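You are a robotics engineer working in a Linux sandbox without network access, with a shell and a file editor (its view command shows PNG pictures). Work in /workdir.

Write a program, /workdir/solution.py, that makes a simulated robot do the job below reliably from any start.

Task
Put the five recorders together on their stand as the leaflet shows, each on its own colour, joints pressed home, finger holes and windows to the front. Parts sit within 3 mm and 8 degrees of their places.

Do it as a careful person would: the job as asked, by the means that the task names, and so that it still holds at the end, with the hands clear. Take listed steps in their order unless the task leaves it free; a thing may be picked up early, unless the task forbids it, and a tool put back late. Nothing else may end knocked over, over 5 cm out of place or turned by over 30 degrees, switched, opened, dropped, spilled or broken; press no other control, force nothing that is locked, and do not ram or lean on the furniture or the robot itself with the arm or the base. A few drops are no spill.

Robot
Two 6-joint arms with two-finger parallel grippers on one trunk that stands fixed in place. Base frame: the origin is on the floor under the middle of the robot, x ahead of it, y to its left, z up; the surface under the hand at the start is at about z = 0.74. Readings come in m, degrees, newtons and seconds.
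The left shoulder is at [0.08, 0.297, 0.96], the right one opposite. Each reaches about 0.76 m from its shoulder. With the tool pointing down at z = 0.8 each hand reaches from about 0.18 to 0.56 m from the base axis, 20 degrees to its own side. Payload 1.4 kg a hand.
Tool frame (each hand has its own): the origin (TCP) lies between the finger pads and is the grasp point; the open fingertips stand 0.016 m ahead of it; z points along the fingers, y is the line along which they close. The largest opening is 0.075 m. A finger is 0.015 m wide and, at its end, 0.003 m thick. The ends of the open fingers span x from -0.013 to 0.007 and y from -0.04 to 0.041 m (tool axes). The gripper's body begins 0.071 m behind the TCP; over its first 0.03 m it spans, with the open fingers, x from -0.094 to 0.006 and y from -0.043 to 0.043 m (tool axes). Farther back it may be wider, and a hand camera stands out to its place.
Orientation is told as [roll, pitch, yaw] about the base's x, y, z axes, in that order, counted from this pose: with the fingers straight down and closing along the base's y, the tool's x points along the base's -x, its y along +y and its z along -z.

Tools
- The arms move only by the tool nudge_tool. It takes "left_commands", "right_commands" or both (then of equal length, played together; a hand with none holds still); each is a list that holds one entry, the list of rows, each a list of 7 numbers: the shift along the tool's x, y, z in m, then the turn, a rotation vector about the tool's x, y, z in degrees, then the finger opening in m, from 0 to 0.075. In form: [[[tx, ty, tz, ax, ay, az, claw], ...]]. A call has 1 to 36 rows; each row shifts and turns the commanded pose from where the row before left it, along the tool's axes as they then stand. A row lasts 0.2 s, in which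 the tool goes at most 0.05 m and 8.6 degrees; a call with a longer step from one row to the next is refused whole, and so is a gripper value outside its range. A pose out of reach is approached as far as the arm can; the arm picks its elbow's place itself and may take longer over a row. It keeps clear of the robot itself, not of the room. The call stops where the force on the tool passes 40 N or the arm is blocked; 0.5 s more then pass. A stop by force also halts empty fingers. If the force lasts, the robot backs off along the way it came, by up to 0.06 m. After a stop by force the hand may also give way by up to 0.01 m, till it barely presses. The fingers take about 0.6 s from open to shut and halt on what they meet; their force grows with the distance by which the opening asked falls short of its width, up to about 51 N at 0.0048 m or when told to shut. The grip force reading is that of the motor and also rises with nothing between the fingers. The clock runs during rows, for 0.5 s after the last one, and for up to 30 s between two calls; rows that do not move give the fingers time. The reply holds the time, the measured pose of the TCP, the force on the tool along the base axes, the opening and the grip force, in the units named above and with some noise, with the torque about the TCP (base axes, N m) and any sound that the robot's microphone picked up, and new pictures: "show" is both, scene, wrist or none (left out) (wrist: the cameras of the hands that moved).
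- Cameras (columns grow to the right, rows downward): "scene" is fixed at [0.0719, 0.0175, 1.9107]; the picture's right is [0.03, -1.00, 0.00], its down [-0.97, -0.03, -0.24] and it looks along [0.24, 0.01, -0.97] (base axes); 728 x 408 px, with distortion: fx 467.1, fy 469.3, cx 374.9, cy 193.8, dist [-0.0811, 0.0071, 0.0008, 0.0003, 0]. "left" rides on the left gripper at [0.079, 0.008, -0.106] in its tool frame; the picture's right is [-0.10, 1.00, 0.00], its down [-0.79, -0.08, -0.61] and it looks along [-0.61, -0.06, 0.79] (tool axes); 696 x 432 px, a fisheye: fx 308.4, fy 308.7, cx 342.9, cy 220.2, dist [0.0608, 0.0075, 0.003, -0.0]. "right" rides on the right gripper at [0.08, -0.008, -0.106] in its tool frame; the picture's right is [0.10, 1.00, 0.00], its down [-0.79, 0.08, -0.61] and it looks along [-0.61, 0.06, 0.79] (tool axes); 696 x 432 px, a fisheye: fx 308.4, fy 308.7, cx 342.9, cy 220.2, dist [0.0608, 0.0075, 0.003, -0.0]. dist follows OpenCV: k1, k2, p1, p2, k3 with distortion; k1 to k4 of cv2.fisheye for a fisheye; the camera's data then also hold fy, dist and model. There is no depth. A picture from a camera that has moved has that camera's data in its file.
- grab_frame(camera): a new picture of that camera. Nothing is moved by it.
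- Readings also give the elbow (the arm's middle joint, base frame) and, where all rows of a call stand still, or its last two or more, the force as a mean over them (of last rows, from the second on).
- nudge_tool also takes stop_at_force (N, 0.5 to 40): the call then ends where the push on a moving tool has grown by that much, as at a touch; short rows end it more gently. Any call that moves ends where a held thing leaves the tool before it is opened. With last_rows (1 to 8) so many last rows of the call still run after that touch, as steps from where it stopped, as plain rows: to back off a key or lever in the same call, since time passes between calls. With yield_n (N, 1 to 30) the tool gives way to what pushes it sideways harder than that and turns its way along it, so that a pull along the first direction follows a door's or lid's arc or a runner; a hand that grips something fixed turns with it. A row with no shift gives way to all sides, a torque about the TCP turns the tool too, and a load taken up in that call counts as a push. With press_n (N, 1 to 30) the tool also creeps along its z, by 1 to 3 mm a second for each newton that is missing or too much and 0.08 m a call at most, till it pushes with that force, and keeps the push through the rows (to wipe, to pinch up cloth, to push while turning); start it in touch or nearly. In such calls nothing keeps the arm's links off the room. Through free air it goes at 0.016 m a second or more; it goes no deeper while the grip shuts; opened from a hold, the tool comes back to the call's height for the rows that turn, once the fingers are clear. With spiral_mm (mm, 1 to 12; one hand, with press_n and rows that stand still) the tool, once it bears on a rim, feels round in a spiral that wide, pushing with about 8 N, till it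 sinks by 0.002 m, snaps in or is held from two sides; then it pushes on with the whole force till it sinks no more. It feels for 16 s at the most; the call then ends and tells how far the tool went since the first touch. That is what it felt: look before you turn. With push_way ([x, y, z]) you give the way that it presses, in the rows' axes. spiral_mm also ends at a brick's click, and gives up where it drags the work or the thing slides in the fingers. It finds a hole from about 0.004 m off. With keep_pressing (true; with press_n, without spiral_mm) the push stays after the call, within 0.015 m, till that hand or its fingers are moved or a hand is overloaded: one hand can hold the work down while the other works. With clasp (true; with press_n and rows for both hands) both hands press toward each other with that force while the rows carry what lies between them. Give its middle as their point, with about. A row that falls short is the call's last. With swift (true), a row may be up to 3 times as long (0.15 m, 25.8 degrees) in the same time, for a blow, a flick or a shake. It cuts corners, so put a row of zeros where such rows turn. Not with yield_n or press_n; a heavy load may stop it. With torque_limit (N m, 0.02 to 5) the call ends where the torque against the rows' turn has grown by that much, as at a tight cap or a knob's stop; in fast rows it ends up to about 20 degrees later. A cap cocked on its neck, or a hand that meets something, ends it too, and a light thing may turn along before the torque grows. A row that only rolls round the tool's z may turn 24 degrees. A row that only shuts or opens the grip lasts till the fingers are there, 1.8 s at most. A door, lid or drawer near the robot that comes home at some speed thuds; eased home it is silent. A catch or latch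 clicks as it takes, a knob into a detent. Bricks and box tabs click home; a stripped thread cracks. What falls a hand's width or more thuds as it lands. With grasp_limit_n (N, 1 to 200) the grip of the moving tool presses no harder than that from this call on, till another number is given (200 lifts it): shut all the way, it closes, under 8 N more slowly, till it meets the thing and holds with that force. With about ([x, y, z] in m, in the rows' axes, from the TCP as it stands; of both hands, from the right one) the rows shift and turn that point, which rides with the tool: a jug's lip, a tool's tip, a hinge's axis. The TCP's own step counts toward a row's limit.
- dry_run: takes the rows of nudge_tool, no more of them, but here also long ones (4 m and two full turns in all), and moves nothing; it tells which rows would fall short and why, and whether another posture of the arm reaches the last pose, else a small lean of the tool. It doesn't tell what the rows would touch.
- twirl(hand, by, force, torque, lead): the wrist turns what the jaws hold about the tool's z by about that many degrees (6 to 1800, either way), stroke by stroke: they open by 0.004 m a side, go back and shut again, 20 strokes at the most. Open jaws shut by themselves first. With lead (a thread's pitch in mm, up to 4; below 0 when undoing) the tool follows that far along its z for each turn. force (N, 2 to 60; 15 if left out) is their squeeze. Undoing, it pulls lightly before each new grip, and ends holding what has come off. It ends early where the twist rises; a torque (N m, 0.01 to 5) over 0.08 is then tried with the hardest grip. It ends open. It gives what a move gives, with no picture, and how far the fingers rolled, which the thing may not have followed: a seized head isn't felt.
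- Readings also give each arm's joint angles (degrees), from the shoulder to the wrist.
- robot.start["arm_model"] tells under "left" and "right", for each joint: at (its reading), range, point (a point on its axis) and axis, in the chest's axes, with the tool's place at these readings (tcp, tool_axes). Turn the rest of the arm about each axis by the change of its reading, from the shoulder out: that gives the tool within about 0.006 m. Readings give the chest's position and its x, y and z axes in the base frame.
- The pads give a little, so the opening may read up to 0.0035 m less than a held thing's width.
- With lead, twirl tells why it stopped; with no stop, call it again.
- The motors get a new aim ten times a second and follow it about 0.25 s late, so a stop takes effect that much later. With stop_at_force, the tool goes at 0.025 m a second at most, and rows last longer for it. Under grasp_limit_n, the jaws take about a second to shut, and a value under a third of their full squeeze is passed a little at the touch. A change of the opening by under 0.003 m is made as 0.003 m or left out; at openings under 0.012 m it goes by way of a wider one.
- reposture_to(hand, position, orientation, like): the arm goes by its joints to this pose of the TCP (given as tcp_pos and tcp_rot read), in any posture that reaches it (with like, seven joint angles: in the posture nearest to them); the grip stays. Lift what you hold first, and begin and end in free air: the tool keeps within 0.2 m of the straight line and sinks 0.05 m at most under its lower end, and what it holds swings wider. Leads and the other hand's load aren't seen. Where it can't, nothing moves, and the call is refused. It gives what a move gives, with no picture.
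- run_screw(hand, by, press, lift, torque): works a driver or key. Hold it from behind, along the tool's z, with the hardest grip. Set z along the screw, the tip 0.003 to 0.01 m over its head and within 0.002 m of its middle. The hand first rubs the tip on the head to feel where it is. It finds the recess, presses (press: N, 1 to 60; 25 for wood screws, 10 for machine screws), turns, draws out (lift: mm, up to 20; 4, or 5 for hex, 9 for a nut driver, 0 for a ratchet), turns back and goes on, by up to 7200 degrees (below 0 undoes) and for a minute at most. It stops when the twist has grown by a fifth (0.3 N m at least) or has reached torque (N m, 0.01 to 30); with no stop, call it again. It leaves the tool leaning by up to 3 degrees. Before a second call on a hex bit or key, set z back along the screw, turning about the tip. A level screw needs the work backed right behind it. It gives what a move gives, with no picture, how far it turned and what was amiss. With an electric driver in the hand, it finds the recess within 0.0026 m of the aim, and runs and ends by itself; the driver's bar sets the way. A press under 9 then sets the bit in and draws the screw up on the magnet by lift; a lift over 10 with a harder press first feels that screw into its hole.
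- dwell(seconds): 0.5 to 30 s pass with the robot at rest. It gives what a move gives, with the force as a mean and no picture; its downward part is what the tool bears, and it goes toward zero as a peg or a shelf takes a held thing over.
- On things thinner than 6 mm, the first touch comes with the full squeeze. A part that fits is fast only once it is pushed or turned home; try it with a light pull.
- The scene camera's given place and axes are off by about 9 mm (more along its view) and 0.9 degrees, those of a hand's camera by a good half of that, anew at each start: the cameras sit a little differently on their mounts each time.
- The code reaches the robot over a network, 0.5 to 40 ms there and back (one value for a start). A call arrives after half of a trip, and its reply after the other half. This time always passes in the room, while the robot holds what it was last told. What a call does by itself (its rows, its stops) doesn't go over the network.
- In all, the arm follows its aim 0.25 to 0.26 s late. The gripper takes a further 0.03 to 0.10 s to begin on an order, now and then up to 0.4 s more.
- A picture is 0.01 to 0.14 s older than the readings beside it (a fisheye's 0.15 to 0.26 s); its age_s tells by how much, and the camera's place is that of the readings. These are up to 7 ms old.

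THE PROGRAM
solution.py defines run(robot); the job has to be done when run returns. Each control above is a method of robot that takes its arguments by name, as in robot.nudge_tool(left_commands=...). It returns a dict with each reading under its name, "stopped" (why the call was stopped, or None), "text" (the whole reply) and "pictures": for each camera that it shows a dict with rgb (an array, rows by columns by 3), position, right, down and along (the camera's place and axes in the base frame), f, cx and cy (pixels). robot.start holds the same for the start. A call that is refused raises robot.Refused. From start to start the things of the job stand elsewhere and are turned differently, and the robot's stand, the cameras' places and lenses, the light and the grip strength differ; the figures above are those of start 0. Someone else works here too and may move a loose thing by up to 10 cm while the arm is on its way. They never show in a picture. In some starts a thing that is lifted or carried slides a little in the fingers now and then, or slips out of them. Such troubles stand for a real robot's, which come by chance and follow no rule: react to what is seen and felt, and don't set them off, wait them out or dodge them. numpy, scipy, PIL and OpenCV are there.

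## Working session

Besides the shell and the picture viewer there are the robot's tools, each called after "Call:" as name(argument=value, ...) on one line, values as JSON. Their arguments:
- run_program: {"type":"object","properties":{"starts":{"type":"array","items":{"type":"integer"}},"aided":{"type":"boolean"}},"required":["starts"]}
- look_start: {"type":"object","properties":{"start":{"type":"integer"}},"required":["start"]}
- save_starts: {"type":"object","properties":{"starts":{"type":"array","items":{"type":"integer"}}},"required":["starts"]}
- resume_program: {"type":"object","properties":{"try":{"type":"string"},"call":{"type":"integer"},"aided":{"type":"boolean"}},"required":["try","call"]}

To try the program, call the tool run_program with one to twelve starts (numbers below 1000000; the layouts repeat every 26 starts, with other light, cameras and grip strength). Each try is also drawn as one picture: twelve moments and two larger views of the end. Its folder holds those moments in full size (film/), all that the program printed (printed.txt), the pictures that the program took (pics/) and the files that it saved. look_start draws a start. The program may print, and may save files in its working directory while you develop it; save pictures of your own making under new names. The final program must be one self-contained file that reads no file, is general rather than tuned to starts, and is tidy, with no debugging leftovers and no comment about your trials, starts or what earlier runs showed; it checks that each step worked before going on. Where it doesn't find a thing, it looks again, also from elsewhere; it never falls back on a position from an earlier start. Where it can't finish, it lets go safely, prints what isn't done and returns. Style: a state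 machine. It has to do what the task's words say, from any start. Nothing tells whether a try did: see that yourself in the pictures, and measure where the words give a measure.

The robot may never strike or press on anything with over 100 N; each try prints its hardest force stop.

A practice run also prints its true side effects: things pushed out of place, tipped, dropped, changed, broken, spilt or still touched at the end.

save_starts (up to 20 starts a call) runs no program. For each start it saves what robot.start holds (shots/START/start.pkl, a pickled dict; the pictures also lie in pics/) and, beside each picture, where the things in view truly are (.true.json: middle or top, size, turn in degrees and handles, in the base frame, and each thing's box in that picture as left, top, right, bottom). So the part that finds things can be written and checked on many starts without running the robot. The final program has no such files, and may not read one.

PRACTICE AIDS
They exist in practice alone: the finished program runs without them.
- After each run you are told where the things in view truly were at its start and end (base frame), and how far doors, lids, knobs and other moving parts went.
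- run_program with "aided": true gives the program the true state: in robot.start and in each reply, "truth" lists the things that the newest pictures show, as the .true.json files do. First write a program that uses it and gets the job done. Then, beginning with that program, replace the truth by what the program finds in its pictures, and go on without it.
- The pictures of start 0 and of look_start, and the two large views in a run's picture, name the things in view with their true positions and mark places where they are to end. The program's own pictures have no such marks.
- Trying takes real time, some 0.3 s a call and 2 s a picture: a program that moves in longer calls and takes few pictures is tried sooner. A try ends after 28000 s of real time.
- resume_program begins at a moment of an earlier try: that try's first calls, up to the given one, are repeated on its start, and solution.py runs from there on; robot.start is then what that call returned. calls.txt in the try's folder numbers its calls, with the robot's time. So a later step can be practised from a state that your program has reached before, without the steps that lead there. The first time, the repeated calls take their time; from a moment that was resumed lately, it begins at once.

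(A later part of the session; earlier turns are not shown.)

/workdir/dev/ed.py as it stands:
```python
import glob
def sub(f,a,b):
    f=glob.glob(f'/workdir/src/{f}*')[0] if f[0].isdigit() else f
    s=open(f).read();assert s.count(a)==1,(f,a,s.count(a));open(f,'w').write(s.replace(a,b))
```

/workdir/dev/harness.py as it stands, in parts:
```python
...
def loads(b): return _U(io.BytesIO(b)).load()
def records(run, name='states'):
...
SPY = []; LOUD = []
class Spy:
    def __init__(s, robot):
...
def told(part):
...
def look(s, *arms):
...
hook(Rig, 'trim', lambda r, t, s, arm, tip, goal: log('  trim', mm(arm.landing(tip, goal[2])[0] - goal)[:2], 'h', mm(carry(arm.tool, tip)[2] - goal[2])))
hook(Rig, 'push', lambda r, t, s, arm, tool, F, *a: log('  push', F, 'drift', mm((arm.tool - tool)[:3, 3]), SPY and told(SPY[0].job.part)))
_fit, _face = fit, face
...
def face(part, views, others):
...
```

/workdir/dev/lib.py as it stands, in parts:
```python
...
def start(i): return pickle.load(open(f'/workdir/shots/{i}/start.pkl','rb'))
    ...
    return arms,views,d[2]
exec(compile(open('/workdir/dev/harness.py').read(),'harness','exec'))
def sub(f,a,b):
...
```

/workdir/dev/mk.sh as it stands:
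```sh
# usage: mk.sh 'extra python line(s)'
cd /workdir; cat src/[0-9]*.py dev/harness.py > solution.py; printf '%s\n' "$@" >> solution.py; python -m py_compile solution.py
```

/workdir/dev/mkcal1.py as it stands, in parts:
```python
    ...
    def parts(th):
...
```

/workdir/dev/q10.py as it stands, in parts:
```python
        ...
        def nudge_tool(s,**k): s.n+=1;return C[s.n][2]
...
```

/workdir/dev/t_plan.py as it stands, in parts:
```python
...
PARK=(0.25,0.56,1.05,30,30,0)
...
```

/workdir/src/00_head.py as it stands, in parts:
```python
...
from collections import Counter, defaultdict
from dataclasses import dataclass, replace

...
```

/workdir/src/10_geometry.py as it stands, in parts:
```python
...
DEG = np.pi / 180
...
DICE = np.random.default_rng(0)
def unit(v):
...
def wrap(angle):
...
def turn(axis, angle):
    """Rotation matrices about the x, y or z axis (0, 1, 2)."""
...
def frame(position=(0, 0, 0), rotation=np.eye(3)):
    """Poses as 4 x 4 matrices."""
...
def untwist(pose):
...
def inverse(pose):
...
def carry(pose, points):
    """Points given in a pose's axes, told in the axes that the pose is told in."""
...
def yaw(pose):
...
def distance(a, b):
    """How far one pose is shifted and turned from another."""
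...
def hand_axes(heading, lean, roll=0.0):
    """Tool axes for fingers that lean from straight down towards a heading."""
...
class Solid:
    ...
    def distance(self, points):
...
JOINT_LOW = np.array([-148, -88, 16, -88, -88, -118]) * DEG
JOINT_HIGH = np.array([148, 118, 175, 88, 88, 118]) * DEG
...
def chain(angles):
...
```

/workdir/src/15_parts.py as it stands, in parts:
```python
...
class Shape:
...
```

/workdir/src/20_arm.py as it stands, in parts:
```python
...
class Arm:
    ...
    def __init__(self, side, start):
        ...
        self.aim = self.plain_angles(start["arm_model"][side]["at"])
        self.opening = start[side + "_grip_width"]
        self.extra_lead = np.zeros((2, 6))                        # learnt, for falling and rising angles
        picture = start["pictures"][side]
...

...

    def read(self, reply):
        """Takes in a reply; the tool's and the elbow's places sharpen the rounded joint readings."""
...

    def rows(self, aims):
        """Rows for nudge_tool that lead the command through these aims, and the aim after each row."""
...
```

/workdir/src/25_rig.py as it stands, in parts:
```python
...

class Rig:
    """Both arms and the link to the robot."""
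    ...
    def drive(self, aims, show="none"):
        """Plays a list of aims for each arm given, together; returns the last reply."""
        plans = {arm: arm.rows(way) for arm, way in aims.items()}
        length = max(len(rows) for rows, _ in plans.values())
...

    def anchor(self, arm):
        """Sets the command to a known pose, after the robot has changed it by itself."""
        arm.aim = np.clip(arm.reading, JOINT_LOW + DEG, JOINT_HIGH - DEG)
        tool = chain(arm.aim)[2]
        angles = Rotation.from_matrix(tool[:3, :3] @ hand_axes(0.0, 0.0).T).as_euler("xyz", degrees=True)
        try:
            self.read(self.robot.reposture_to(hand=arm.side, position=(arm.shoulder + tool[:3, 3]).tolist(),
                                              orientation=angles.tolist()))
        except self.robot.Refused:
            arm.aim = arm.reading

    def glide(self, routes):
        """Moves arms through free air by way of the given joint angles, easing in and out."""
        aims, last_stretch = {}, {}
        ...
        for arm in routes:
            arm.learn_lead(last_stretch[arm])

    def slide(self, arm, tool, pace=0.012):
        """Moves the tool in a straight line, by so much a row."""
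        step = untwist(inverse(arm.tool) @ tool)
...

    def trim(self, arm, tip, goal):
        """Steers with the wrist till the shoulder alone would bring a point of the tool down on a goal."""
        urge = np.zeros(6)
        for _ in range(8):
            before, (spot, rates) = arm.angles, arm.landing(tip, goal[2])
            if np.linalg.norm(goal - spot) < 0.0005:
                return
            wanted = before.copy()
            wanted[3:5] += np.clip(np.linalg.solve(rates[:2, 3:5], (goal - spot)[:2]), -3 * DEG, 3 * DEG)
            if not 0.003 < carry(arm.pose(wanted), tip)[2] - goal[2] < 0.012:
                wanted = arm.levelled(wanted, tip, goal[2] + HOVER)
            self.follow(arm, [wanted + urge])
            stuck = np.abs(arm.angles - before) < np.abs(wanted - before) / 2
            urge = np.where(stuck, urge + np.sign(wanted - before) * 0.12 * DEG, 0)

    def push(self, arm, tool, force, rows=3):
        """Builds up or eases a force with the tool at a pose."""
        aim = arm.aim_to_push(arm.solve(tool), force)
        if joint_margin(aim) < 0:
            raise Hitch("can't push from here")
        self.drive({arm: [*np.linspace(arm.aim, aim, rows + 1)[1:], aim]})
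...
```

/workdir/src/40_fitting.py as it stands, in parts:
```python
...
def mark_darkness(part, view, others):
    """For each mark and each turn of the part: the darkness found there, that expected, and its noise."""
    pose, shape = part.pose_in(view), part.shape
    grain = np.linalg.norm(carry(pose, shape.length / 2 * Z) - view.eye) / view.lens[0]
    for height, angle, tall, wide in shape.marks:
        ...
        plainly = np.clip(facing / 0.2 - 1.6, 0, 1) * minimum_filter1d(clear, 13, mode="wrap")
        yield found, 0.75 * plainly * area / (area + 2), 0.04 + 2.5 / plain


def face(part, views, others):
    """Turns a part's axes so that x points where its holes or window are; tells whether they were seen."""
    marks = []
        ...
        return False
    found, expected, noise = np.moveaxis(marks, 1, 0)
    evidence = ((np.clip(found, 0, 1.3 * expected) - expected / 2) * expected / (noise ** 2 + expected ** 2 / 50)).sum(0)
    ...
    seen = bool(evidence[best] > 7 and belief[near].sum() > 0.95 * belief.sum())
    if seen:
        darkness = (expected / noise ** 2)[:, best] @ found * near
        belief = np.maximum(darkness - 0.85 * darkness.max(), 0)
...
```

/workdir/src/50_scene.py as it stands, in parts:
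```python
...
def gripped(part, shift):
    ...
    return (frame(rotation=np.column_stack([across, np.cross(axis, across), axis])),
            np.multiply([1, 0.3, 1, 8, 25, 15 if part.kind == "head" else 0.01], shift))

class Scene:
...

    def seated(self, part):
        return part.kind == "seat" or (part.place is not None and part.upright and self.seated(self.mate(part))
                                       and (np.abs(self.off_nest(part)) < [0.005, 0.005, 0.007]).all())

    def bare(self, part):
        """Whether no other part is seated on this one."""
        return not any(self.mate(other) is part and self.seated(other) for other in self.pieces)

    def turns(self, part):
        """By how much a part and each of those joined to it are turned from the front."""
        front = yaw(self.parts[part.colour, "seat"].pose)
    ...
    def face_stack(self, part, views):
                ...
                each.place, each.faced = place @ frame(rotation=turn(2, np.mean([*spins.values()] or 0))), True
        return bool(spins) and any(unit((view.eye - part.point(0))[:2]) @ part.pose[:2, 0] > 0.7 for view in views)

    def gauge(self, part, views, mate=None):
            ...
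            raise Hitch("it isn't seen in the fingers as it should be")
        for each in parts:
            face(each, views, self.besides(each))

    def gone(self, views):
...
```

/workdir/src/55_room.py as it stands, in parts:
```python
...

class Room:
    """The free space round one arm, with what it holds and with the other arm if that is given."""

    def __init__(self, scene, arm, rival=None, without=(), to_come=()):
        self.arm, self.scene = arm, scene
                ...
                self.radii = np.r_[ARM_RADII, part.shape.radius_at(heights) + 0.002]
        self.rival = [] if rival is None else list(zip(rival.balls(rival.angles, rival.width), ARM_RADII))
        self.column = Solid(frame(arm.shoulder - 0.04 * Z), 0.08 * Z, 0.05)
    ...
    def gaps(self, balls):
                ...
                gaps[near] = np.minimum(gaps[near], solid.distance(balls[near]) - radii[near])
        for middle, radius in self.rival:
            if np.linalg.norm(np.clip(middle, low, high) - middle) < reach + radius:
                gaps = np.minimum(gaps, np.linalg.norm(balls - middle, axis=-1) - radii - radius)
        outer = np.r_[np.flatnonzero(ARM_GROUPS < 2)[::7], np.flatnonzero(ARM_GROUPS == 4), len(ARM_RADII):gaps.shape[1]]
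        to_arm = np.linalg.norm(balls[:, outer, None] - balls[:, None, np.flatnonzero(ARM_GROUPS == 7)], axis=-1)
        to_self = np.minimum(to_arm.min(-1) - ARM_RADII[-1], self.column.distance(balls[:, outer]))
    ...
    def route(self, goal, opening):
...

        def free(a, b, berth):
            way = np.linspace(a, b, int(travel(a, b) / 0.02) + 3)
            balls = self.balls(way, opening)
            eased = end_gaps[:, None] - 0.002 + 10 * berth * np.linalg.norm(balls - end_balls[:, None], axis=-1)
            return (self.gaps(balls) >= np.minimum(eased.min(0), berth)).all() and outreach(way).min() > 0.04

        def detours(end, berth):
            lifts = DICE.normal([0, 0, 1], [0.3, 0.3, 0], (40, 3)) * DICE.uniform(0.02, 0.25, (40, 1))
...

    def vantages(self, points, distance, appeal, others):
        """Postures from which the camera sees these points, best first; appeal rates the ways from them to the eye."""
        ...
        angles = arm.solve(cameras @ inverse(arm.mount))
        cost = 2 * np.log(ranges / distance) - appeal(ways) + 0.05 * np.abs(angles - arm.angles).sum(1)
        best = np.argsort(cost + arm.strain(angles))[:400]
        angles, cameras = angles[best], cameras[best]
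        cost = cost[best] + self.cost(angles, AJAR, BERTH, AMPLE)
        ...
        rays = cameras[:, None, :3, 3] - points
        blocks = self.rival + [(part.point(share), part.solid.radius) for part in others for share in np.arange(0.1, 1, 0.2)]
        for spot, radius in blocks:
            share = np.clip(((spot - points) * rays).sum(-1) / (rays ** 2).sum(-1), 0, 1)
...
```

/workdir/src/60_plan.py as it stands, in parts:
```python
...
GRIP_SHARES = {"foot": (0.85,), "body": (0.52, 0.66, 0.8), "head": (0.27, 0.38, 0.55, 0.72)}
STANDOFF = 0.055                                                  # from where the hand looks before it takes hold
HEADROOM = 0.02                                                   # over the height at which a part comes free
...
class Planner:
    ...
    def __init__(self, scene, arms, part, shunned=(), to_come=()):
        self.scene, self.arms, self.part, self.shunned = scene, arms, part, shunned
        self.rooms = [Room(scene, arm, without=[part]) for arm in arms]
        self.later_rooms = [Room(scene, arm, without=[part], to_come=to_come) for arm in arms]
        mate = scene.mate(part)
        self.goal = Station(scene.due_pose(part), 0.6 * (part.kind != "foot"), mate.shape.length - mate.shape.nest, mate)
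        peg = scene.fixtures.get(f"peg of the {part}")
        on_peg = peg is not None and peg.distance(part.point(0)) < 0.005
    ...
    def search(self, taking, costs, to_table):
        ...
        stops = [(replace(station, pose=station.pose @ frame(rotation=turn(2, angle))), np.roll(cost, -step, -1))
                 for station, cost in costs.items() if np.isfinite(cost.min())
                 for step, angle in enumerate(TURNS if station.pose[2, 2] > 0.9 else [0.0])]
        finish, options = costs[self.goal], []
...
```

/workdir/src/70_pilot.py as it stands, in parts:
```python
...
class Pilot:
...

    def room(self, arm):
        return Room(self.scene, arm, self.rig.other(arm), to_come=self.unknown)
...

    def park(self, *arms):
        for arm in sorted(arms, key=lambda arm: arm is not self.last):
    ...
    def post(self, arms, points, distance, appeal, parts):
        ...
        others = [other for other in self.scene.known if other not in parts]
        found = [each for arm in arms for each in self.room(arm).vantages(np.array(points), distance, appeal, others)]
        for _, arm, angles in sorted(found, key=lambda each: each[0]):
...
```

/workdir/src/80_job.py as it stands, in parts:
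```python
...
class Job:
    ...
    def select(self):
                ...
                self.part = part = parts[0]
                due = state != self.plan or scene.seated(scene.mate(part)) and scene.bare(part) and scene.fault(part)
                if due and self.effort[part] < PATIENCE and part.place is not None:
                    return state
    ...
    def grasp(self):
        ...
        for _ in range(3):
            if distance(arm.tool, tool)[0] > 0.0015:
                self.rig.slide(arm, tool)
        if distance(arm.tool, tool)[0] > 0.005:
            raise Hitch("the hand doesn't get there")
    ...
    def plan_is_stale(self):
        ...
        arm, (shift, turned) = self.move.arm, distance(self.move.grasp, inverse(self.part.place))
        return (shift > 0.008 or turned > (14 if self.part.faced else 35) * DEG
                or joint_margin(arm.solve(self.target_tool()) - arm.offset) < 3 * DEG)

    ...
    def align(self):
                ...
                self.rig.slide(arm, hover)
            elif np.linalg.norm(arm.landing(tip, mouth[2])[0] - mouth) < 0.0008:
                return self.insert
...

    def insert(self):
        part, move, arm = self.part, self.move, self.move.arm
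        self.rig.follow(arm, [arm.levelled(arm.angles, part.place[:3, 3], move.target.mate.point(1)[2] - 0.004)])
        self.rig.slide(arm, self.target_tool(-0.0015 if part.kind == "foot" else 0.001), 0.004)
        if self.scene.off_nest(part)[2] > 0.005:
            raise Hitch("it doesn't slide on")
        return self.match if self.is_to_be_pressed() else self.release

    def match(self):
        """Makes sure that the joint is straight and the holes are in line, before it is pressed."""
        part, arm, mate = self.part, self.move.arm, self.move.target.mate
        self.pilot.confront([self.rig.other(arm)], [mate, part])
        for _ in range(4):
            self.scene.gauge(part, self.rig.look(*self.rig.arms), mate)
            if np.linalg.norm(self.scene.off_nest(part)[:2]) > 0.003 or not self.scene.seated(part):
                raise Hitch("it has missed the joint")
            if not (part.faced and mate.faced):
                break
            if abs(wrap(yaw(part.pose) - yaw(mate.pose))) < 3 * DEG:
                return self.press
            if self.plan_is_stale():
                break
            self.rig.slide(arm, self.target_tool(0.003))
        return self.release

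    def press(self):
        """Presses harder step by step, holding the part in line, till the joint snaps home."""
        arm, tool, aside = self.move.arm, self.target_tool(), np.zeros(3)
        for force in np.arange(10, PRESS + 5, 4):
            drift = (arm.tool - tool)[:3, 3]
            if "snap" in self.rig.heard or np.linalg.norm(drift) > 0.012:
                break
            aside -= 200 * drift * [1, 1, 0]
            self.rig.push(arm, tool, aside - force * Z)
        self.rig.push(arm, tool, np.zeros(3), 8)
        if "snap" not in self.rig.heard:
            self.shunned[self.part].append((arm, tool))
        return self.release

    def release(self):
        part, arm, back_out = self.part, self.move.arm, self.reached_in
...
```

View /workdir/dev/a.png

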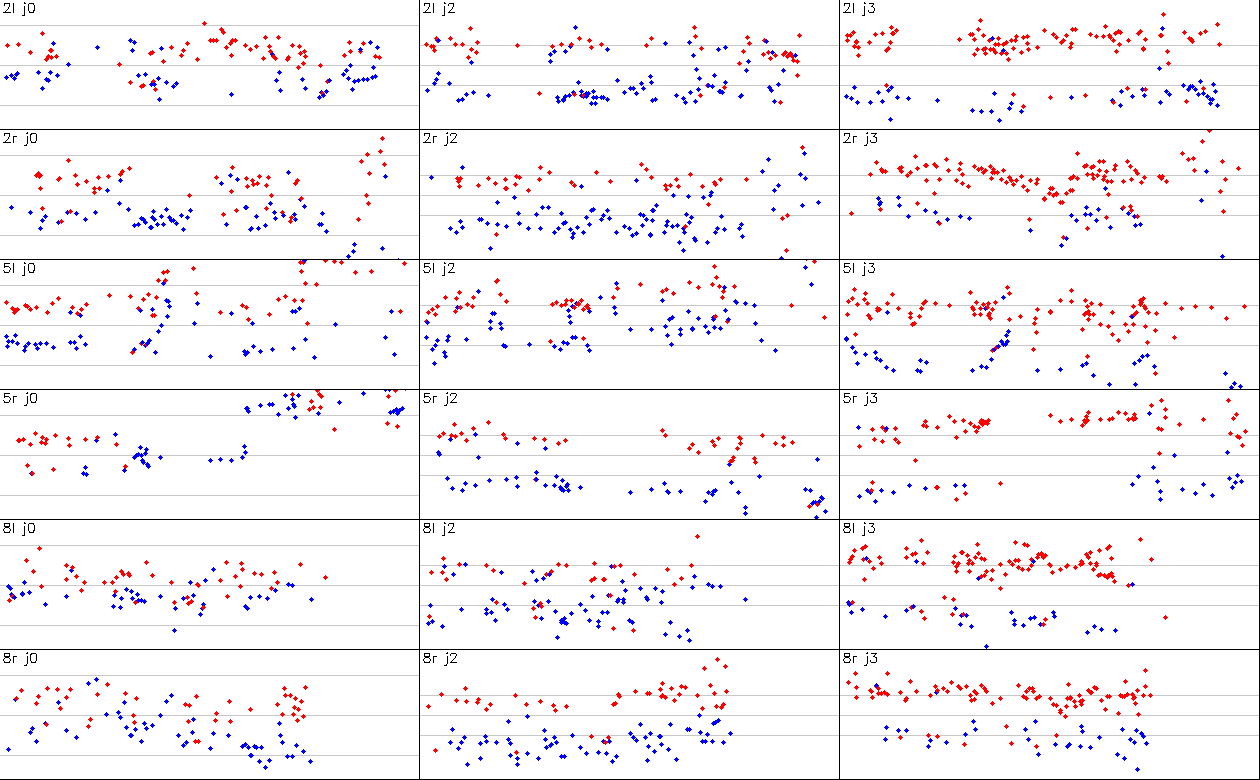

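```bash
cd /workdir; ls runs/021_start5; sed -n '700,702p' runs/021_start5/calls.txt | cut -c1-420
```

```text
calls.pkl
calls.txt
film
film.png
log.txt
looks.pkl
pics
printed.txt
solution.py
states.pkl
700 1535.5 s nudge_tool
701 1539.4 s nudge_tool
702 1547.0 s nudge_tool
```

```bash
cd /workdir; cat > solution.py <<'EOF'
def run(robot):
    for row in ([0,0.002/20,0,0,0,0],[0,0.00004,0,0,0,0],[0,0,0,0,0,.04],[0,0,0,0,0,.004]):
        for i in range(12): r=robot.nudge_tool(left_commands=[[row+[.05]]*36])
        print(row,r['left_tcp_pos'],r['left_tcp_rot'])
    for a,b in (([0,.01004,0,0,0,1.04],[0,-.01,0,0,0,-1.]),([0,0,.01004,0,0,1.004],[0,0,-.01,0,0,-1.])):
        for i in range(12): r=robot.nudge_tool(right_commands=[[a+[.05],b+[.05]]*18])
        print(r['right_tcp_pos'],r['right_tcp_rot'])
    print(robot.start['right_tcp_pos'],robot.start['right_tcp_rot'])
EOF
```

```text
(no output)
```

Call:
run_program(starts=[2], aided=true)

```text
start 2: the program ran to its end; ended at 556 s after 72 calls; force stops 0; side effects: none; picture: runs/023_start2/film.png
truly, at the start (base frame, m): red recorder foot middle [0.378, 0.267, 0.765], turned 65.0 degrees; cream recorder foot middle [0.406, -0.1, 0.773], turned 129.0 degrees; brown recorder foot middle [0.341, -0.223, 0.773], turned -65.0 degrees; blue recorder foot middle [0.421, 0.514, 0.773], turned 52.0 degrees; green recorder foot middle [0.358, -0.328, 0.765], turned 58.0 degrees; red recorder body middle [0.558, -0.319, 0.817], turned -86.0 degrees; red recorder head middle [0.41, 0.374, 0.753], turned 153.0 degrees; cream recorder body middle [0.632, -0.297, 0.835], turned -123.0 degrees; cream recorder head middle [0.509, 0.269, 0.755], turned 145.0 degrees; brown recorder body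 middle [0.614, -0.425, 0.835], turned -78.0 degrees; brown recorder head middle [0.343, 0.045, 0.755], turned 149.0 degrees; blue recorder body middle [0.623, -0.361, 0.835], turned -108.0 degrees; blue recorder head middle [0.33, 0.251, 0.755], turned 83.0 degrees; green recorder body middle [0.549, -0.384, 0.817], turned -70.0 degrees; green recorder head middle [0.375, 0.148, 0.753], turned -156.0 degrees; recorder stand middle [0.5, 0.0, 0.773], turned -90.0 degrees
truly, at the end (base frame, m): red recorder foot middle [0.378, 0.267, 0.765], turned 65.0 degrees; cream recorder foot middle [0.406, -0.1, 0.773], turned 129.0 degrees; brown recorder foot middle [0.341, -0.223, 0.773], turned -65.0 degrees; blue recorder foot middle [0.421, 0.514, 0.773], turned 52.0 degrees; green recorder foot middle [0.358, -0.328, 0.765], turned 58.0 degrees; red recorder body middle [0.558, -0.319, 0.817], turned -86.0 degrees; red recorder head middle [0.41, 0.374, 0.753], turned 153.0 degrees; cream recorder body middle [0.632, -0.297, 0.835], turned -123.0 degrees; cream recorder head middle [0.509, 0.269, 0.755], turned 145.0 degrees; brown recorder body middle [0.614, -0.425, 0.835], turned -78.0 degrees; brown recorder head middle [0.343, 0.045, 0.755], turned 149.0 degrees; blue recorder body middle [0.623, -0.361, 0.835], turned -108.0 degrees; blue recorder head middle [0.33, 0.251, 0.755], turned 83.0 degrees; green recorder body middle [0.549, -0.384, 0.817], turned -70.0 degrees; green recorder head middle [0.375, 0.148, 0.753], turned -156.0 degrees; recorder stand middle [0.5, 0.0, 0.773], turned -90.0 degrees
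[0, 0.0001, 0, 0, 0, 0] [0.3011, 0.3063, 0.9784] [1.1, -0.8, 0.0]
[0, 4e-05, 0, 0, 0, 0] [0.3011, 0.3064, 0.9784] [1.1, -0.8, 0.0]
[0, 0, 0, 0, 0, 0.04] [0.3027, 0.3088, 0.9783] [1.3, -0.5, -16.4]
[0, 0, 0, 0, 0, 0.004] [0.3026, 0.3088, 0.9783] [1.3, -0.5, -16.4]
[0.2341, 0.0152, 0.9728] [-1.3, 0.5, -7.8]
[0.2318, 0.012, 0.9672] [-1.2, 0.5, -7.9]
[0.2711, 0.0109, 0.9807] [0.3, -0.5, 1.2]
```

```bash
cd /workdir
python - <<'EOF'
import sys;sys.path.insert(0,'dev')
from ed import sub
import re
def between(f,a,b,new):
    import glob
    f=glob.glob(f'/workdir/src/{f}*')[0];s=open(f).read();i=s.index(a);j=s.index(b,i) if b else len(s);open(f,'w').write(s[:i]+new+s[j:])
open('dev/ed.py','a').write('''def between(f,a,b,new):
    f=glob.glob(f'/workdir/src/{f}*')[0];s=open(f).read();i=s.index(a);j=s.index(b,i) if b else len(s);open(f,'w').write(s[:i]+new+s[j:])
''')
between('20','    def rows(self, aims):',None,'''    def stations(self, aims):
        """These aims, with as many put in between as make each step fit in a row."""
        stations = [self.aim]
        for aim in aims:
            count = int((distance(chain(stations[-1])[2], chain(aim)[2]) / [ROW_SHIFT, ROW_TURN]).max()) + 1
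            stations += list(np.linspace(stations[-1], aim, count + 1)[1:])
        return stations[1:]

    def row_to(self, aim):
        """The row for nudge_tool that moves the command on to an aim, rounded as the robot rounds it."""
        step = untwist(inverse(self.command) @ chain(aim)[2])
        shift, turned = step[:3].round(4), (step[3:] / DEG).round(2)
        self.aim, self.command = aim, self.command @ twist([*shift, *turned * DEG])
        return [*shift.tolist(), *turned.tolist(), float(self.opening)]
''')
sub('20','''        self.opening = start[side + "_grip_width"]
''','''        self.command, self.opening = chain(self.aim)[2], start[side + "_grip_width"]
        self.adrift = True                                        # whether the robot's command may differ from ours
''')
sub('25','''class Rig:''','''class Baulk(Hitch):
    """The robot has held back, to keep clear of itself."""


class Rig:''')
between('25','        plans = {arm: arm.rows','    def read(','''        stations = {arm: arm.stations(way) for arm, way in aims.items()}
        length = max(map(len, stations.values()))
        for first in range(0, length, ROWS):
            numbers = range(first, min(first + ROWS, length))
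            commands = {arm.side + "_commands": [[arm.row_to(way[min(n, len(way) - 1)]) for n in numbers]]
                        for arm, way in stations.items()}
            for arm in aims:
                adrift, arm.adrift = arm.adrift, True
            reply = self.robot.nudge_tool(**commands, show=show if numbers.stop == length else "none")
            self.read(reply)
            baulk = next((f"{key}: {reply[key]}" for key in reply if "out of reach" in key or "would meet" in key), None)
            for arm in aims:
                arm.adrift = adrift
                if reply["stopped"] or baulk:
                    self.anchor(arm)
            if reply["stopped"] or baulk:
                raise Hitch(reply["stopped"]) if reply["stopped"] else Baulk(baulk)
        return reply

''')
sub('25','''            for arm in aims:
                adrift, arm.adrift = arm.adrift, True
''','')
sub('25','''            for arm in aims:
                arm.adrift = adrift
                if reply["stopped"] or baulk:
                    self.anchor(arm)
            if reply["stopped"] or baulk:
''','''            if reply["stopped"] or baulk:
                for arm in aims:
                    self.anchor(arm)
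''')
between('25','    def anchor(','    def glide(','''    def anchor(self, arm):
        """Sets the command to a known pose, after the robot has changed it by itself."""
        arm.aim = np.clip(arm.reading, JOINT_LOW + DEG, JOINT_HIGH - DEG)
        tool, down = chain(arm.aim)[2], hand_axes(0.0, 0.0)
        position = (arm.shoulder + tool[:3, 3]).round(4)
        angles = Rotation.from_matrix(tool[:3, :3] @ down.T).as_euler("xyz", degrees=True).round(1)
        arm.command = frame(position - arm.shoulder, Rotation.from_euler("xyz", angles, degrees=True).as_matrix() @ down)
        arm.adrift = True
        with suppress(self.robot.Refused):
            self.read(self.robot.reposture_to(hand=arm.side, position=position.tolist(), orientation=angles.tolist()))
            arm.adrift = False

''')
sub('25','''            arm.learn_lead(last_stretch[arm])
''','''            arm.learn_lead(last_stretch[arm])
            if arm.adrift:
                self.anchor(arm)
''')
sub('00','from dataclasses','from contextlib import suppress\nfrom dataclasses')
between('25','    def trim(','    def push(','''    def trim(self, arm, tip, goal):
        """Steers with the wrist till the shoulder alone would bring a point of the tool down on a goal.

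        A joint that is eased on sticks and then jumps, so each try takes a run-up from above.
        """
        urge = np.zeros(6)
        for _ in range(10):
            spot, rates = arm.landing(tip, goal[2])
            if np.linalg.norm(goal - spot) < 0.0007:
                return
            change = np.r_[0, 0, 0, np.clip(np.linalg.solve(rates[:2, 3:5], (goal - spot)[:2]), -3 * DEG, 3 * DEG), 0]
            moves = np.linalg.norm(rates * change, axis=0) > 0.00035
            wanted = arm.angles + change * moves
            if not 0.004 < carry(arm.pose(wanted), tip)[2] - goal[2] < 0.012:
                wanted = arm.levelled(wanted, tip, goal[2] + HOVER)
            run_up = np.outer([1.5, 1.5, 0.9, 0.35, 0], np.sign(arm.rates(wanted, spot)[2]) * DEG)
            self.follow(arm, wanted + (urge + run_up) * moves)
            urge += 0.5 * (wanted - arm.angles) * moves

''')
# ---- room
sub('55','def __init__(self, scene, arm, rival=None, without=(), to_come=()):','def __init__(self, scene, arm, rival=None, without=(), to_come=(), wariness=WARINESS):')
sub('55','rival.width), ARM_RADII))','rival.width), ARM_RADII + wariness))')
sub('55','''

class Room:''','''WARINESS = 0.02                                                   # more gap, kept from the other arm


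class Room:''')
between('55','        def detours(end, berth):','    def vantages(','''        def branches(node, berth):
            lifts = DICE.normal([0, 0, 1], [0.4, 0.4, 0], (8, 3)) * DICE.uniform(0, 0.45, (8, 1)) ** 2
            backs = DICE.normal([0, 0, -0.02, 0, 0, 0], [0, 0, 0.03, 0.12, 0.12, 0.12], (8, 6))
            swings = DICE.normal([0, -0.3, 0, 0, 0, 0], [0.3, 0.25, 0.35, 0.35, 0.3, 0.3], (8, 6))
            vias = DICE.permutation([*self.arm.solve(frame(lifts) @ self.arm.pose(node) @ twist(backs)), *node + swings])
            vias = vias[(joint_margin(vias - self.arm.offset) > 4 * DEG) & (vias[:, 2] > 20 * DEG)]
            return [via for via in vias[:4] if free(node, via, berth)]

        # Two trees of paths, one from each end, grow till they meet; the gap kept shrinks if that takes long.
        if free(*ends, BERTH):
            return [goal]
        trees = [[[end]] for end in ends]
        for side, berth in zip(itertools.cycle((0, 1)), BERTH * np.minimum(np.linspace(1.25, 0.4, 240), 1)):
            path = trees[side][int(len(trees[side]) * DICE.random() ** 2)]
            for via in branches(path[-1], berth):
                trees[side].append(path + [via])
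                rest = min(trees[1 - side], key=lambda other: travel(via, other[-1]) + 0.4 * other[-1][1])
                if free(via, rest[-1], berth):
                    way, route = (path + [via] + rest[::-1])[::1 - 2 * side], []
                    while len(way) > 1:
                        way = way[next(i for i in range(len(way) - 1, 0, -1) if i == 1 or free(way[0], way[i], berth)):]
                        route.append(way[0])
                    return route
        return None

''')
sub('55','''0.05 * np.abs(angles - arm.angles).sum(1)
''','''0.05 * np.abs(angles - arm.angles).sum(1)
        cost += 2 * np.maximum(-arm.sign * angles[:, 0] - 30 * DEG, 0)
''')
# ---- pilot
between('70','    def room(self, arm):','    def park(','''    def room(self, arm, wariness=WARINESS):
        return Room(self.scene, arm, self.rig.other(arm), to_come=self.unknown, wariness=wariness)

    def go(self, arm, angles, opening):
        """Tells whether the arm has got to these joint angles."""
        for wariness in WARINESS * np.arange(1, 4):
            route = joint_margin(angles - arm.offset) > 2 * DEG and self.room(arm, wariness).route(angles, max(opening, arm.width))
            if not route:
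                break
            arm.opening, self.last = opening, arm
            with suppress(Baulk):
                self.rig.glide({arm: route})
                return True
        return False

''')
sub('70','for each in self.room(arm).vantages','for each in self.room(arm, 1.5 * WARINESS).vantages')
# ---- face
sub('40','''        yield found, 0.75 * plainly * area / (area + 2), 0.04 + 2.5 / plain
''','''        yield found, 0.75 * plainly * area / (area + 2), 0.04 + 2.5 / plain, square
''')
sub('40','''    """For each mark and each turn of the part: the darkness found there, that expected, and its noise."""
    pose, shape = part.pose_in(view), part.shape
''','''    """For each mark and each turn of the part: darkness found and expected, noise, and how square the view is."""
    pose, shape = part.pose_in(view), part.shape
    square = np.abs(turn(2, SPINS)[:, :2, 0] @ unit(carry(inverse(pose), view.eye)[:2]))
''')
sub('40','tells whether they were seen."""','tells whether they were seen squarely."""')
sub('40','found, expected, noise = np','found, expected, noise, square = np')
between('40','    if seen:\n        darkness',None,'''    squarely = seen and bool((square * (np.minimum(found, expected) > 0.15))[:, best].max() > 0.65)
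    if seen:
        darkness = (expected * (0.02 + square ** 4) / noise ** 2)[:, best] @ found * near
        belief = np.maximum(darkness - 0.85 * darkness.max(), 0)
    spin = np.angle(belief @ np.exp(1j * SPINS))
    if squarely or not part.faced or seen and abs(spin) > 10 * DEG:
        part.place = part.place @ frame(rotation=turn(2, spin))
        part.faced, part.doubt = seen, np.roll(part.doubt + against, -round(spin / DEG)) * (not seen)
    return squarely
''')
# ---- scene
sub('50','''        return bool(spins) and any(unit((view.eye - part.point(0))[:2]) @ part.pose[:2, 0] > 0.7 for view in views)
''','''        return bool(spins)
''')
between('50','    def seated(','    def bare(','''    def seated(self, part):
        """Whether a part is on the one below it, and that on its peg; a head needn't be all the way down."""
        if part.kind == "seat":
            return True
        if part.place is None or part.pose[2, 2] < 0.99 or not self.seated(self.mate(part)):
            return False
        aside = np.linalg.norm((part.point(0) - self.parts[part.colour, "seat"].point(0))[:2])
        return aside < 0.011 and -0.007 < self.off_nest(part)[2] < (0.016 if part.kind == "head" else 0.007)

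''')
sub('50','np.multiply([1, 0.3, 1, 8, 25,','np.multiply([1, 0.5, 1, 15 if part.kind == "foot" else 8, 25,')
# ---- plan
sub('60','''                 for station, cost in costs.items() if np.isfinite(cost.min())
''','''                 for station, cost in costs.items() if np.isfinite(cost.min() + station.cost)
''')
sub('60','''        self.goal = Station(scene.due_pose(part), 0.6 * (part.kind != "foot"), mate.shape.length - mate.shape.nest, mate)
''','''        stopover = 0.0 if part.joined else STOPOVER[part.kind]
        self.goal = Station(scene.due_pose(part), stopover, mate.shape.length - mate.shape.nest, mate)
''')
sub('60','STANDOFF = 0.055 ','STOPOVER = {"foot": 0.0, "body": 0.6, "head": np.inf}             # cost of letting go of a part on its mate\nSTANDOFF = 0.055 ')
sub('60','''        self.rooms = [Room(scene, arm, without=[part]) for arm in arms]''','''        self.rooms = [Room(scene, arm, without=[part]) for arm in arms]''')
# ---- job
sub('80','''                due = state != self.plan or scene.seated(scene.mate(part)) and scene.bare(part) and scene.fault(part)
                if due and self.effort[part] < PATIENCE and part.place is not None:''','''                if part.place is not None and self.effort[part] < PATIENCE and (state != self.plan or scene.due(part)):''')
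sub('50','''    def bare(self, part):
        """Whether no other part is seated on this one."""
        return not any(self.mate(other) is part and self.seated(other) for other in self.pieces)
''','''    def due(self, part):
        """Whether something is amiss with a part that can be put right now."""
        covered = any(self.mate(other) is part and self.seated(other) for other in self.pieces)
        return self.fault(part) and not covered and self.seated(part if part.joined else self.mate(part))
''')
sub('80','if distance(arm.tool, tool)[0] > 0.005:','if distance(arm.tool, tool)[0] > 0.007:')
sub('80','if distance(arm.tool, tool)[0] > 0.0015:','if distance(arm.tool, tool)[0] > 0.002:')
sub('80','''        return (shift > 0.008 or turned > (14 if self.part.faced else 35) * DEG
                or joint_margin(arm.solve(self.target_tool()) - arm.offset) < 3 * DEG)''','''        angles = arm.solve(np.array([self.target_tool(), self.target_tool(self.move.target.depth + HEADROOM)]))
        return (shift > 0.008 or turned > (14 if self.part.faced else 35) * DEG
                or joint_margin(angles - arm.offset).min() < 3 * DEG)''')
between('80','    def insert(','    def release(','''    def insert(self):
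        """Lowers the part into its mate, as far as it goes freely."""
        part, arm, target = self.part, self.move.arm, self.move.target
        self.rig.follow(arm, [arm.levelled(arm.angles, part.place[:3, 3], target.mate.point(1)[2] - 0.005)])
        if part.kind == "head":
            self.scene.gauge(part, self.rig.look(*self.rig.arms), target.mate)
            if self.scene.off_nest(part)[2] > target.depth - 0.001:
                raise Hitch("it has missed the tenon")
            return self.press
        self.pilot.park(self.rig.other(arm))
        self.rig.slide(arm, self.target_tool(-0.0015 if part.kind == "foot" else 0.001), 0.004)
        if self.scene.off_nest(part)[2] > 0.005:
            raise Hitch("it doesn't slide on")
        return self.match if self.is_to_be_pressed() else self.release

    def match(self):
        """Makes sure that the holes are in line across the joint, before it is pressed."""
        part, arm, mate = self.part, self.move.arm, self.move.target.mate
        self.pilot.confront([self.rig.other(arm)], [mate, part])
        for slack in np.array([2, 3, 4, 6]) * DEG:
            views = self.rig.look(*self.rig.arms)
            for each in (part, mate):
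                self.scene.face_stack(each, views)
            if not (part.faced and mate.faced):
                break
            if abs(wrap(yaw(part.pose) - yaw(mate.pose))) < slack:
                return self.press
            if self.plan_is_stale():
                break
            self.rig.slide(arm, self.target_tool(0.003))
        self.pilot.park(self.rig.other(arm))
        return self.release

    def press(self):
        """Presses harder step by step, holding the part in line, till the joint snaps home."""
        arm, tool, aside = self.move.arm, self.target_tool(), np.zeros(3)
        self.pilot.park(self.rig.other(arm))
        for force in np.arange(6, PRESS + 5, 4):
            drift = (arm.tool - tool)[:3, 3] * [1, 1, 0]
            if "snap" in self.rig.heard or np.linalg.norm(drift) > 0.012:
                break
            aside -= 200 * drift
            self.rig.push(arm, tool, aside - force * Z)
        self.rig.push(arm, tool, np.zeros(3), 8)
        if "snap" not in self.rig.heard:
            self.shunned[self.part].append((arm, tool))
        return self.release

''')
sub('50','''        for each in parts:
            face(each, views, self.besides(each))
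''','''        for each in parts:
            self.face_stack(each, views)
''')
sub('80','mouth) < 0.0008:','mouth) < 0.001:')
sub('/workdir/dev/harness.py',"SPY and told(SPY[0].job.part)))","told(SPY[0].job.part), told(SPY[0].job.move.target.mate)))")
open('/workdir/dev/harness.py','a').write('''def by_colour(*colours):
    def prep(job, state):
        job.agenda = [([job.scene.parts[c, k]], job.plan) for c in colours for k in KINDS[1:]]; return state
    return prep
''')
EOF
cd dev; cat t_plan.py | head -30; cat > q10.py <<'EOF'
from lib import *
LOUD.append(1)
for run,n,k in [('021_start0',278,0),('021_start2',142,1),('021_start8',72,1),('021_start8',144,1),('021_start8',174,0),('021_start2',561,0),('021_start2',553,0)]:
    n,name,b=[r for r in records(run) if r[0]==n][0];job=loads(b);arm=job.rig.arms[k]
    t=time.time();r=job.pilot.room(arm).route(arm.posture(*PARK),arm.width);print(r and len(r),round(time.time()-t,1))
EOF
python q10.py
```

```text
from lib import *
PARK=(0.25,0.56,1.05,30,30,0)
def tell(m):
    p=m.part;g=m.grasp;lean=np.degrees(np.arctan2(-g[2,0],-g[2,2]));sk=np.degrees(np.arcsin(g[2,1]));ro=np.degrees(np.arcsin((p.pose@g)[2,1]))
    return m.arm.side[0].upper()+f'{lean:.0f}'+(f'/{g[2,3]/p.shape.length:.1f}'.replace('0.','.') if p.kind=='head' else '')+(f'(sk{sk:.0f},ro{ro:.0f},sh{np.hypot(*g[:2,3])*1e3:.0f},el{m.arm.solve(p.pose@g)[2]/DEG:.0f})' if abs(sk)>5 or abs(ro)>8 else '')+('' if m.last else 's' if m.target.mate else 't' if m.target.pose[2,2]>.9 else 'l')
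for i in map(int,sys.argv[1:]):
    arms,sc=loads(open(f'jobs/{i}.pkl','rb').read());t=time.time();out=[];n=0
    for a in arms: a.reading=a.aim=a.posture(*PARK)-a.offset
    for kind in ('clear','foot','clear','body','head'):
        if kind=='clear':
            for p in sc.of_kind('head'):
                P=Planner(sc,arms,p,to_come=[replace(o,place=sc.due_pose(o)).solid for o in sc.pieces if o is not p])
                if P.costs(P.source,P.later_rooms).min()>AWKWARD:
                    m=P.plan(True);out.append('early:'+p.colour[:2]+('none' if m is None else f'{m.cost:.1f}'+tell(m)))
                    if m: p.place=m.target.pose;n+=1
            continue
        todo=sc.of_kind(kind)
        while todo:
            plans=[]
            for p in todo:
                m=Planner(sc,arms,p).plan();plans.append((m.cost if m else 99,len(plans),p,m))
                if m and m.cost<{'foot':3,'body':2,'head':9}[kind]: break
            total,_,p,m=min(plans);todo.remove(p);s=f'{p.colour[:2]}{total:.1f}:'
            for k in range(6):
                if m is None: s+='FAIL';p.place=sc.due_pose(p);break
                s+=tell(m);n+=1;p.place=m.target.pose
                if m.last: break
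                m=Planner(sc,arms,p).plan()
            if total>(4.5 if kind=='head' else 2): out.append(s)
    print(i,*out,'n',n,'t%.0f'%(time.time()-t),flush=True)
  route 4 2.5s
4 2.5
  route 4 3.2s
4 3.3
  route None 14.3s
None 14.4
  route 3 10.6s
3 10.6
  route 4 14.7s
4 14.9
  route 2 7.6s
2 7.9
3 0.9
```

```bash
cd /workdir/dev; python - <<'EOF'
from ed import *
sub('55','''        self.rival = [] if rival is None else list(zip(rival.balls(rival.angles, rival.width), ARM_RADII + wariness))
''','''        self.rival = rival and np.column_stack([rival.balls(rival.angles, rival.width), ARM_RADII])[COARSE]
        self.wariness = wariness
''')
sub('55','''        for middle, radius in self.rival:
            if np.linalg.norm(np.clip(middle, low, high) - middle) < reach + radius:
                gaps = np.minimum(gaps, np.linalg.norm(balls - middle, axis=-1) - radii - radius)
        outer = np.r_[np.flatnonzero(ARM_GROUPS < 2)[::7], np.flatnonzero(ARM_GROUPS == 4), len(ARM_RADII):gaps.shape[1]]
''','''        if self.rival is not None:
            to_rival = (cdist(self.rival[:, :3], balls.reshape(-1, 3)) - self.rival[:, 3:]).min(0)
            gaps = np.minimum(gaps, to_rival.reshape(gaps.shape) - radii - self.wariness)
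        outer = np.r_[np.flatnonzero(COARSE & np.isin(ARM_GROUPS, (0, 1, 4))), len(ARM_RADII):gaps.shape[1]]
''')
sub('55','''

class Room:''','''COARSE = (ARM_GROUPS > 1) | (np.arange(len(ARM_GROUPS)) % 5 == 0)  # enough balls for a rough look


class Room:''')
sub('55','''        blocks = self.rival + [(part.point(share), part.solid.radius) for part in others for share in np.arange(0.1, 1, 0.2)]
        for spot, radius in blocks:''','''        beads = [(*part.point(share), part.solid.radius) for part in others for share in np.arange(0.1, 1, 0.2)]
        for *spot, radius in [*self.rival, *beads]:''')
sub('55','''            balls = self.balls(way, opening)
            eased = end_gaps[:, None] - 0.002 + 10 * berth * np.linalg.norm(balls - end_balls[:, None], axis=-1)
            return (self.gaps(balls) >= np.minimum(eased.min(0), berth)).all() and outreach(way).min() > 0.04
''','''            return outreach(way).min() > 0.04 and clear(way[::-5], berth) and clear(way, berth)
''')
sub('55','''        def free(a, b, berth):''','''        def clear(postures, berth):
            balls = self.balls(postures, opening)
            eased = end_gaps[:, None] - 0.002 + 10 * berth * np.linalg.norm(balls - end_balls[:, None], axis=-1)
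            return (self.gaps(balls) >= np.minimum(eased.min(0), berth)).all()

        def free(a, b, berth):''')
sub('/workdir/dev/t_plan.py',"out=[];n=0\n","out=[];n=0\n    for c in COLOURS: sc.fixtures[f'peg of the {c} body']=sc.fixtures.pop(c+' peg')\n    for p in sc.parts.values(): p.shape=Shape(p.kind,p.colour in SMALL)\n")
EOF
python q10.py | grep -v route | tr '\n' ';'; cd ..; sh dev/mk.sh "PREP=by_colour('brown','red')" "STOP=lambda job,s: job.effort[job.part]>9"; cd dev; (OMP_NUM_THREADS=1 python t_plan.py 0 2 3 5 6 9 10 11 12 18 20 > a.txt 2>&1 &)
```

```text
Traceback (most recent call last):
  File "/workdir/dev/q10.py", line 5, in <module>
    t=time.time();r=job.pilot.room(arm).route(arm.posture(*PARK),arm.width);print(r and len(r),round(time.time()-t,1))
                    ~~~~~~~~~~~~~~~~~~~~~~~~~^^^^^^^^^^^^^^^^^^^^^^^^^^^^^^
  File "harness", line 83, in g
  File "/workdir/src/55_room.py", line 62, in route
    end_gaps = self.gaps(end_balls)
  File "/workdir/src/55_room.py", line 41, in gaps
    to_rival = (cdist(self.rival[:, :3], balls.reshape(-1, 3)) - self.rival[:, 3:]).min(0)
                ^^^^^
NameError: name 'cdist' is not defined. Did you mean: 'twist'?
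```

Call:
run_program(starts=[2,5], aided=true)

```text
start 2: the program ran to its end; ended at 57 s after 30 calls; force stops 0; side effects: none; picture: runs/024_start2/film.png
truly, at the start (base frame, m): red recorder foot middle [0.378, 0.267, 0.765], turned 65.0 degrees; cream recorder foot middle [0.406, -0.1, 0.773], turned 129.0 degrees; brown recorder foot middle [0.341, -0.223, 0.773], turned -65.0 degrees; blue recorder foot middle [0.421, 0.514, 0.773], turned 52.0 degrees; green recorder foot middle [0.358, -0.328, 0.765], turned 58.0 degrees; red recorder body middle [0.558, -0.319, 0.817], turned -86.0 degrees; red recorder head middle [0.41, 0.374, 0.753], turned 153.0 degrees; cream recorder body middle [0.632, -0.297, 0.835], turned -123.0 degrees; cream recorder head middle [0.509, 0.269, 0.755], turned 145.0 degrees; brown recorder body middle [0.614, -0.425, 0.835], turned -78.0 degrees; brown recorder head middle [0.343, 0.045, 0.755], turned 149.0 degrees; blue recorder body middle [0.623, -0.361, 0.835], turned -108.0 degrees; blue recorder head middle [0.33, 0.251, 0.755], turned 83.0 degrees; green recorder body middle [0.549, -0.384, 0.817], turned -70.0 degrees; green recorder head middle [0.375, 0.148, 0.753], turned -156.0 degrees; recorder stand middle [0.5, 0.0, 0.773], turned -90.0 degrees
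truly, at the end (base frame, m): red recorder foot middle [0.378, 0.267, 0.765], turned 65.0 degrees; cream recorder foot middle [0.406, -0.1, 0.773], turned 129.0 degrees; brown recorder foot middle [0.341, -0.223, 0.773], turned -65.0 degrees; blue recorder foot middle [0.421, 0.514, 0.773], turned 52.0 degrees; green recorder foot middle [0.358, -0.328, 0.765], turned 58.0 degrees; red recorder body middle [0.558, -0.319, 0.817], turned -86.0 degrees; red recorder head middle [0.41, 0.374, 0.753], turned 153.0 degrees; cream recorder body middle [0.632, -0.297, 0.835], turned -123.0 degrees; cream recorder head middle [0.509, 0.269, 0.755], turned 145.0 degrees; brown recorder body middle [0.614, -0.425, 0.835], turned -78.0 degrees; brown recorder head middle [0.343, 0.045, 0.755], turned 149.0 degrees; blue recorder body middle [0.623, -0.361, 0.835], turned -108.0 degrees; blue recorder head middle [0.33, 0.251, 0.755], turned 83.0 degrees; green recorder body middle [0.549, -0.384, 0.817], turned -70.0 degrees; green recorder head middle [0.375, 0.148, 0.753], turned -156.0 degrees; drying board middle [0.588, -0.356, 0.762], turned -98.0 degrees
^^^^^^^^^^^^^^^^^^^^^^^^^^^^^
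  File "solution.py", line 2153, in g
    t = time.process_time(); r = f(*a, **k); after(r, time.process_time() - t, *a); return r
                                 ~^^^^^^^^^
  File "solution.py", line 1385, in route
    end_gaps = self.gaps(end_balls)
  File "solution.py", line 1364, in gaps
    to_rival = (cdist(self.rival[:, :3], balls.reshape(-1, 3)) - self.rival[:, 3:]).min(0)
                ^^^^^
NameError: name 'cdist' is not defined. Did you mean: 'twist'?

calls 30 real 86 wait 51 cpu 21

start 5: the program ran to its end; ended at 58 s after 30 calls; force stops 0; side effects: none; picture: runs/024_start5/film.png
truly, at the start (base frame, m): red recorder foot middle [0.582, 0.446, 0.765], turned -75.0 degrees; cream recorder foot middle [0.665, -0.27, 0.773], turned 71.0 degrees; brown recorder foot middle [0.386, -0.458, 0.773], turned -74.0 degrees; blue recorder foot middle [0.403, 0.479, 0.773], turned 13.0 degrees; green recorder foot middle [0.284, -0.263, 0.765], turned 35.0 degrees; red recorder body middle [0.488, -0.249, 0.817], turned -91.0 degrees; red recorder head middle [0.371, 0.124, 0.753], turned -156.0 degrees; cream recorder body middle [0.564, -0.234, 0.835], turned -128.0 degrees; cream recorder head middle [0.606, 0.34, 0.755], turned -120.0 degrees; brown recorder body middle [0.533, -0.361, 0.835], turned -83.0 degrees; brown recorder head middle [0.491, 0.536, 0.755], turned -94.0 degrees; blue recorder body middle [0.548, -0.297, 0.835], turned -113.0 degrees; blue recorder head middle [0.487, 0.332, 0.755], turned 120.0 degrees; green recorder body middle [0.473, -0.313, 0.817], turned -75.0 degrees; green recorder head middle [0.321, 0.204, 0.753], turned -41.0 degrees; drying board middle [0.514, -0.289, 0.762], turned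 -103.0 degrees
truly, at the end (base frame, m): red recorder foot middle [0.582, 0.446, 0.765], turned -75.0 degrees; cream recorder foot middle [0.665, -0.27, 0.773], turned 71.0 degrees; brown recorder foot middle [0.386, -0.458, 0.773], turned -74.0 degrees; blue recorder foot middle [0.403, 0.479, 0.773], turned 13.0 degrees; green recorder foot middle [0.284, -0.263, 0.765], turned 35.0 degrees; red recorder body middle [0.488, -0.249, 0.817], turned -91.0 degrees; red recorder head middle [0.371, 0.124, 0.753], turned -156.0 degrees; cream recorder body middle [0.564, -0.234, 0.835], turned -128.0 degrees; cream recorder head middle [0.606, 0.34, 0.755], turned -120.0 degrees; brown recorder body middle [0.533, -0.361, 0.835], turned -83.0 degrees; brown recorder head middle [0.491, 0.536, 0.755], turned -94.0 degrees; blue recorder body middle [0.548, -0.297, 0.835], turned -113.0 degrees; blue recorder head middle [0.487, 0.332, 0.755], turned 120.0 degrees; green recorder body middle [0.473, -0.313, 0.817], turned -75.0 degrees; green recorder head middle [0.321, 0.204, 0.753], turned -41.0 degrees; drying board middle [0.514, -0.289, 0.762], turned -103.0 degrees
^^^^^^^^^^^^^^^^^^^^^^^^^^^^^
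  File "solution.py", line 2153, in g
    t = time.process_time(); r = f(*a, **k); after(r, time.process_time() - t, *a); return r
                                 ~^^^^^^^^^
  File "solution.py", line 1385, in route
    end_gaps = self.gaps(end_balls)
  File "solution.py", line 1364, in gaps
    to_rival = (cdist(self.rival[:, :3], balls.reshape(-1, 3)) - self.rival[:, 3:]).min(0)
                ^^^^^
NameError: name 'cdist' is not defined. Did you mean: 'twist'?

calls 30 real 96 wait 52 cpu 31
```

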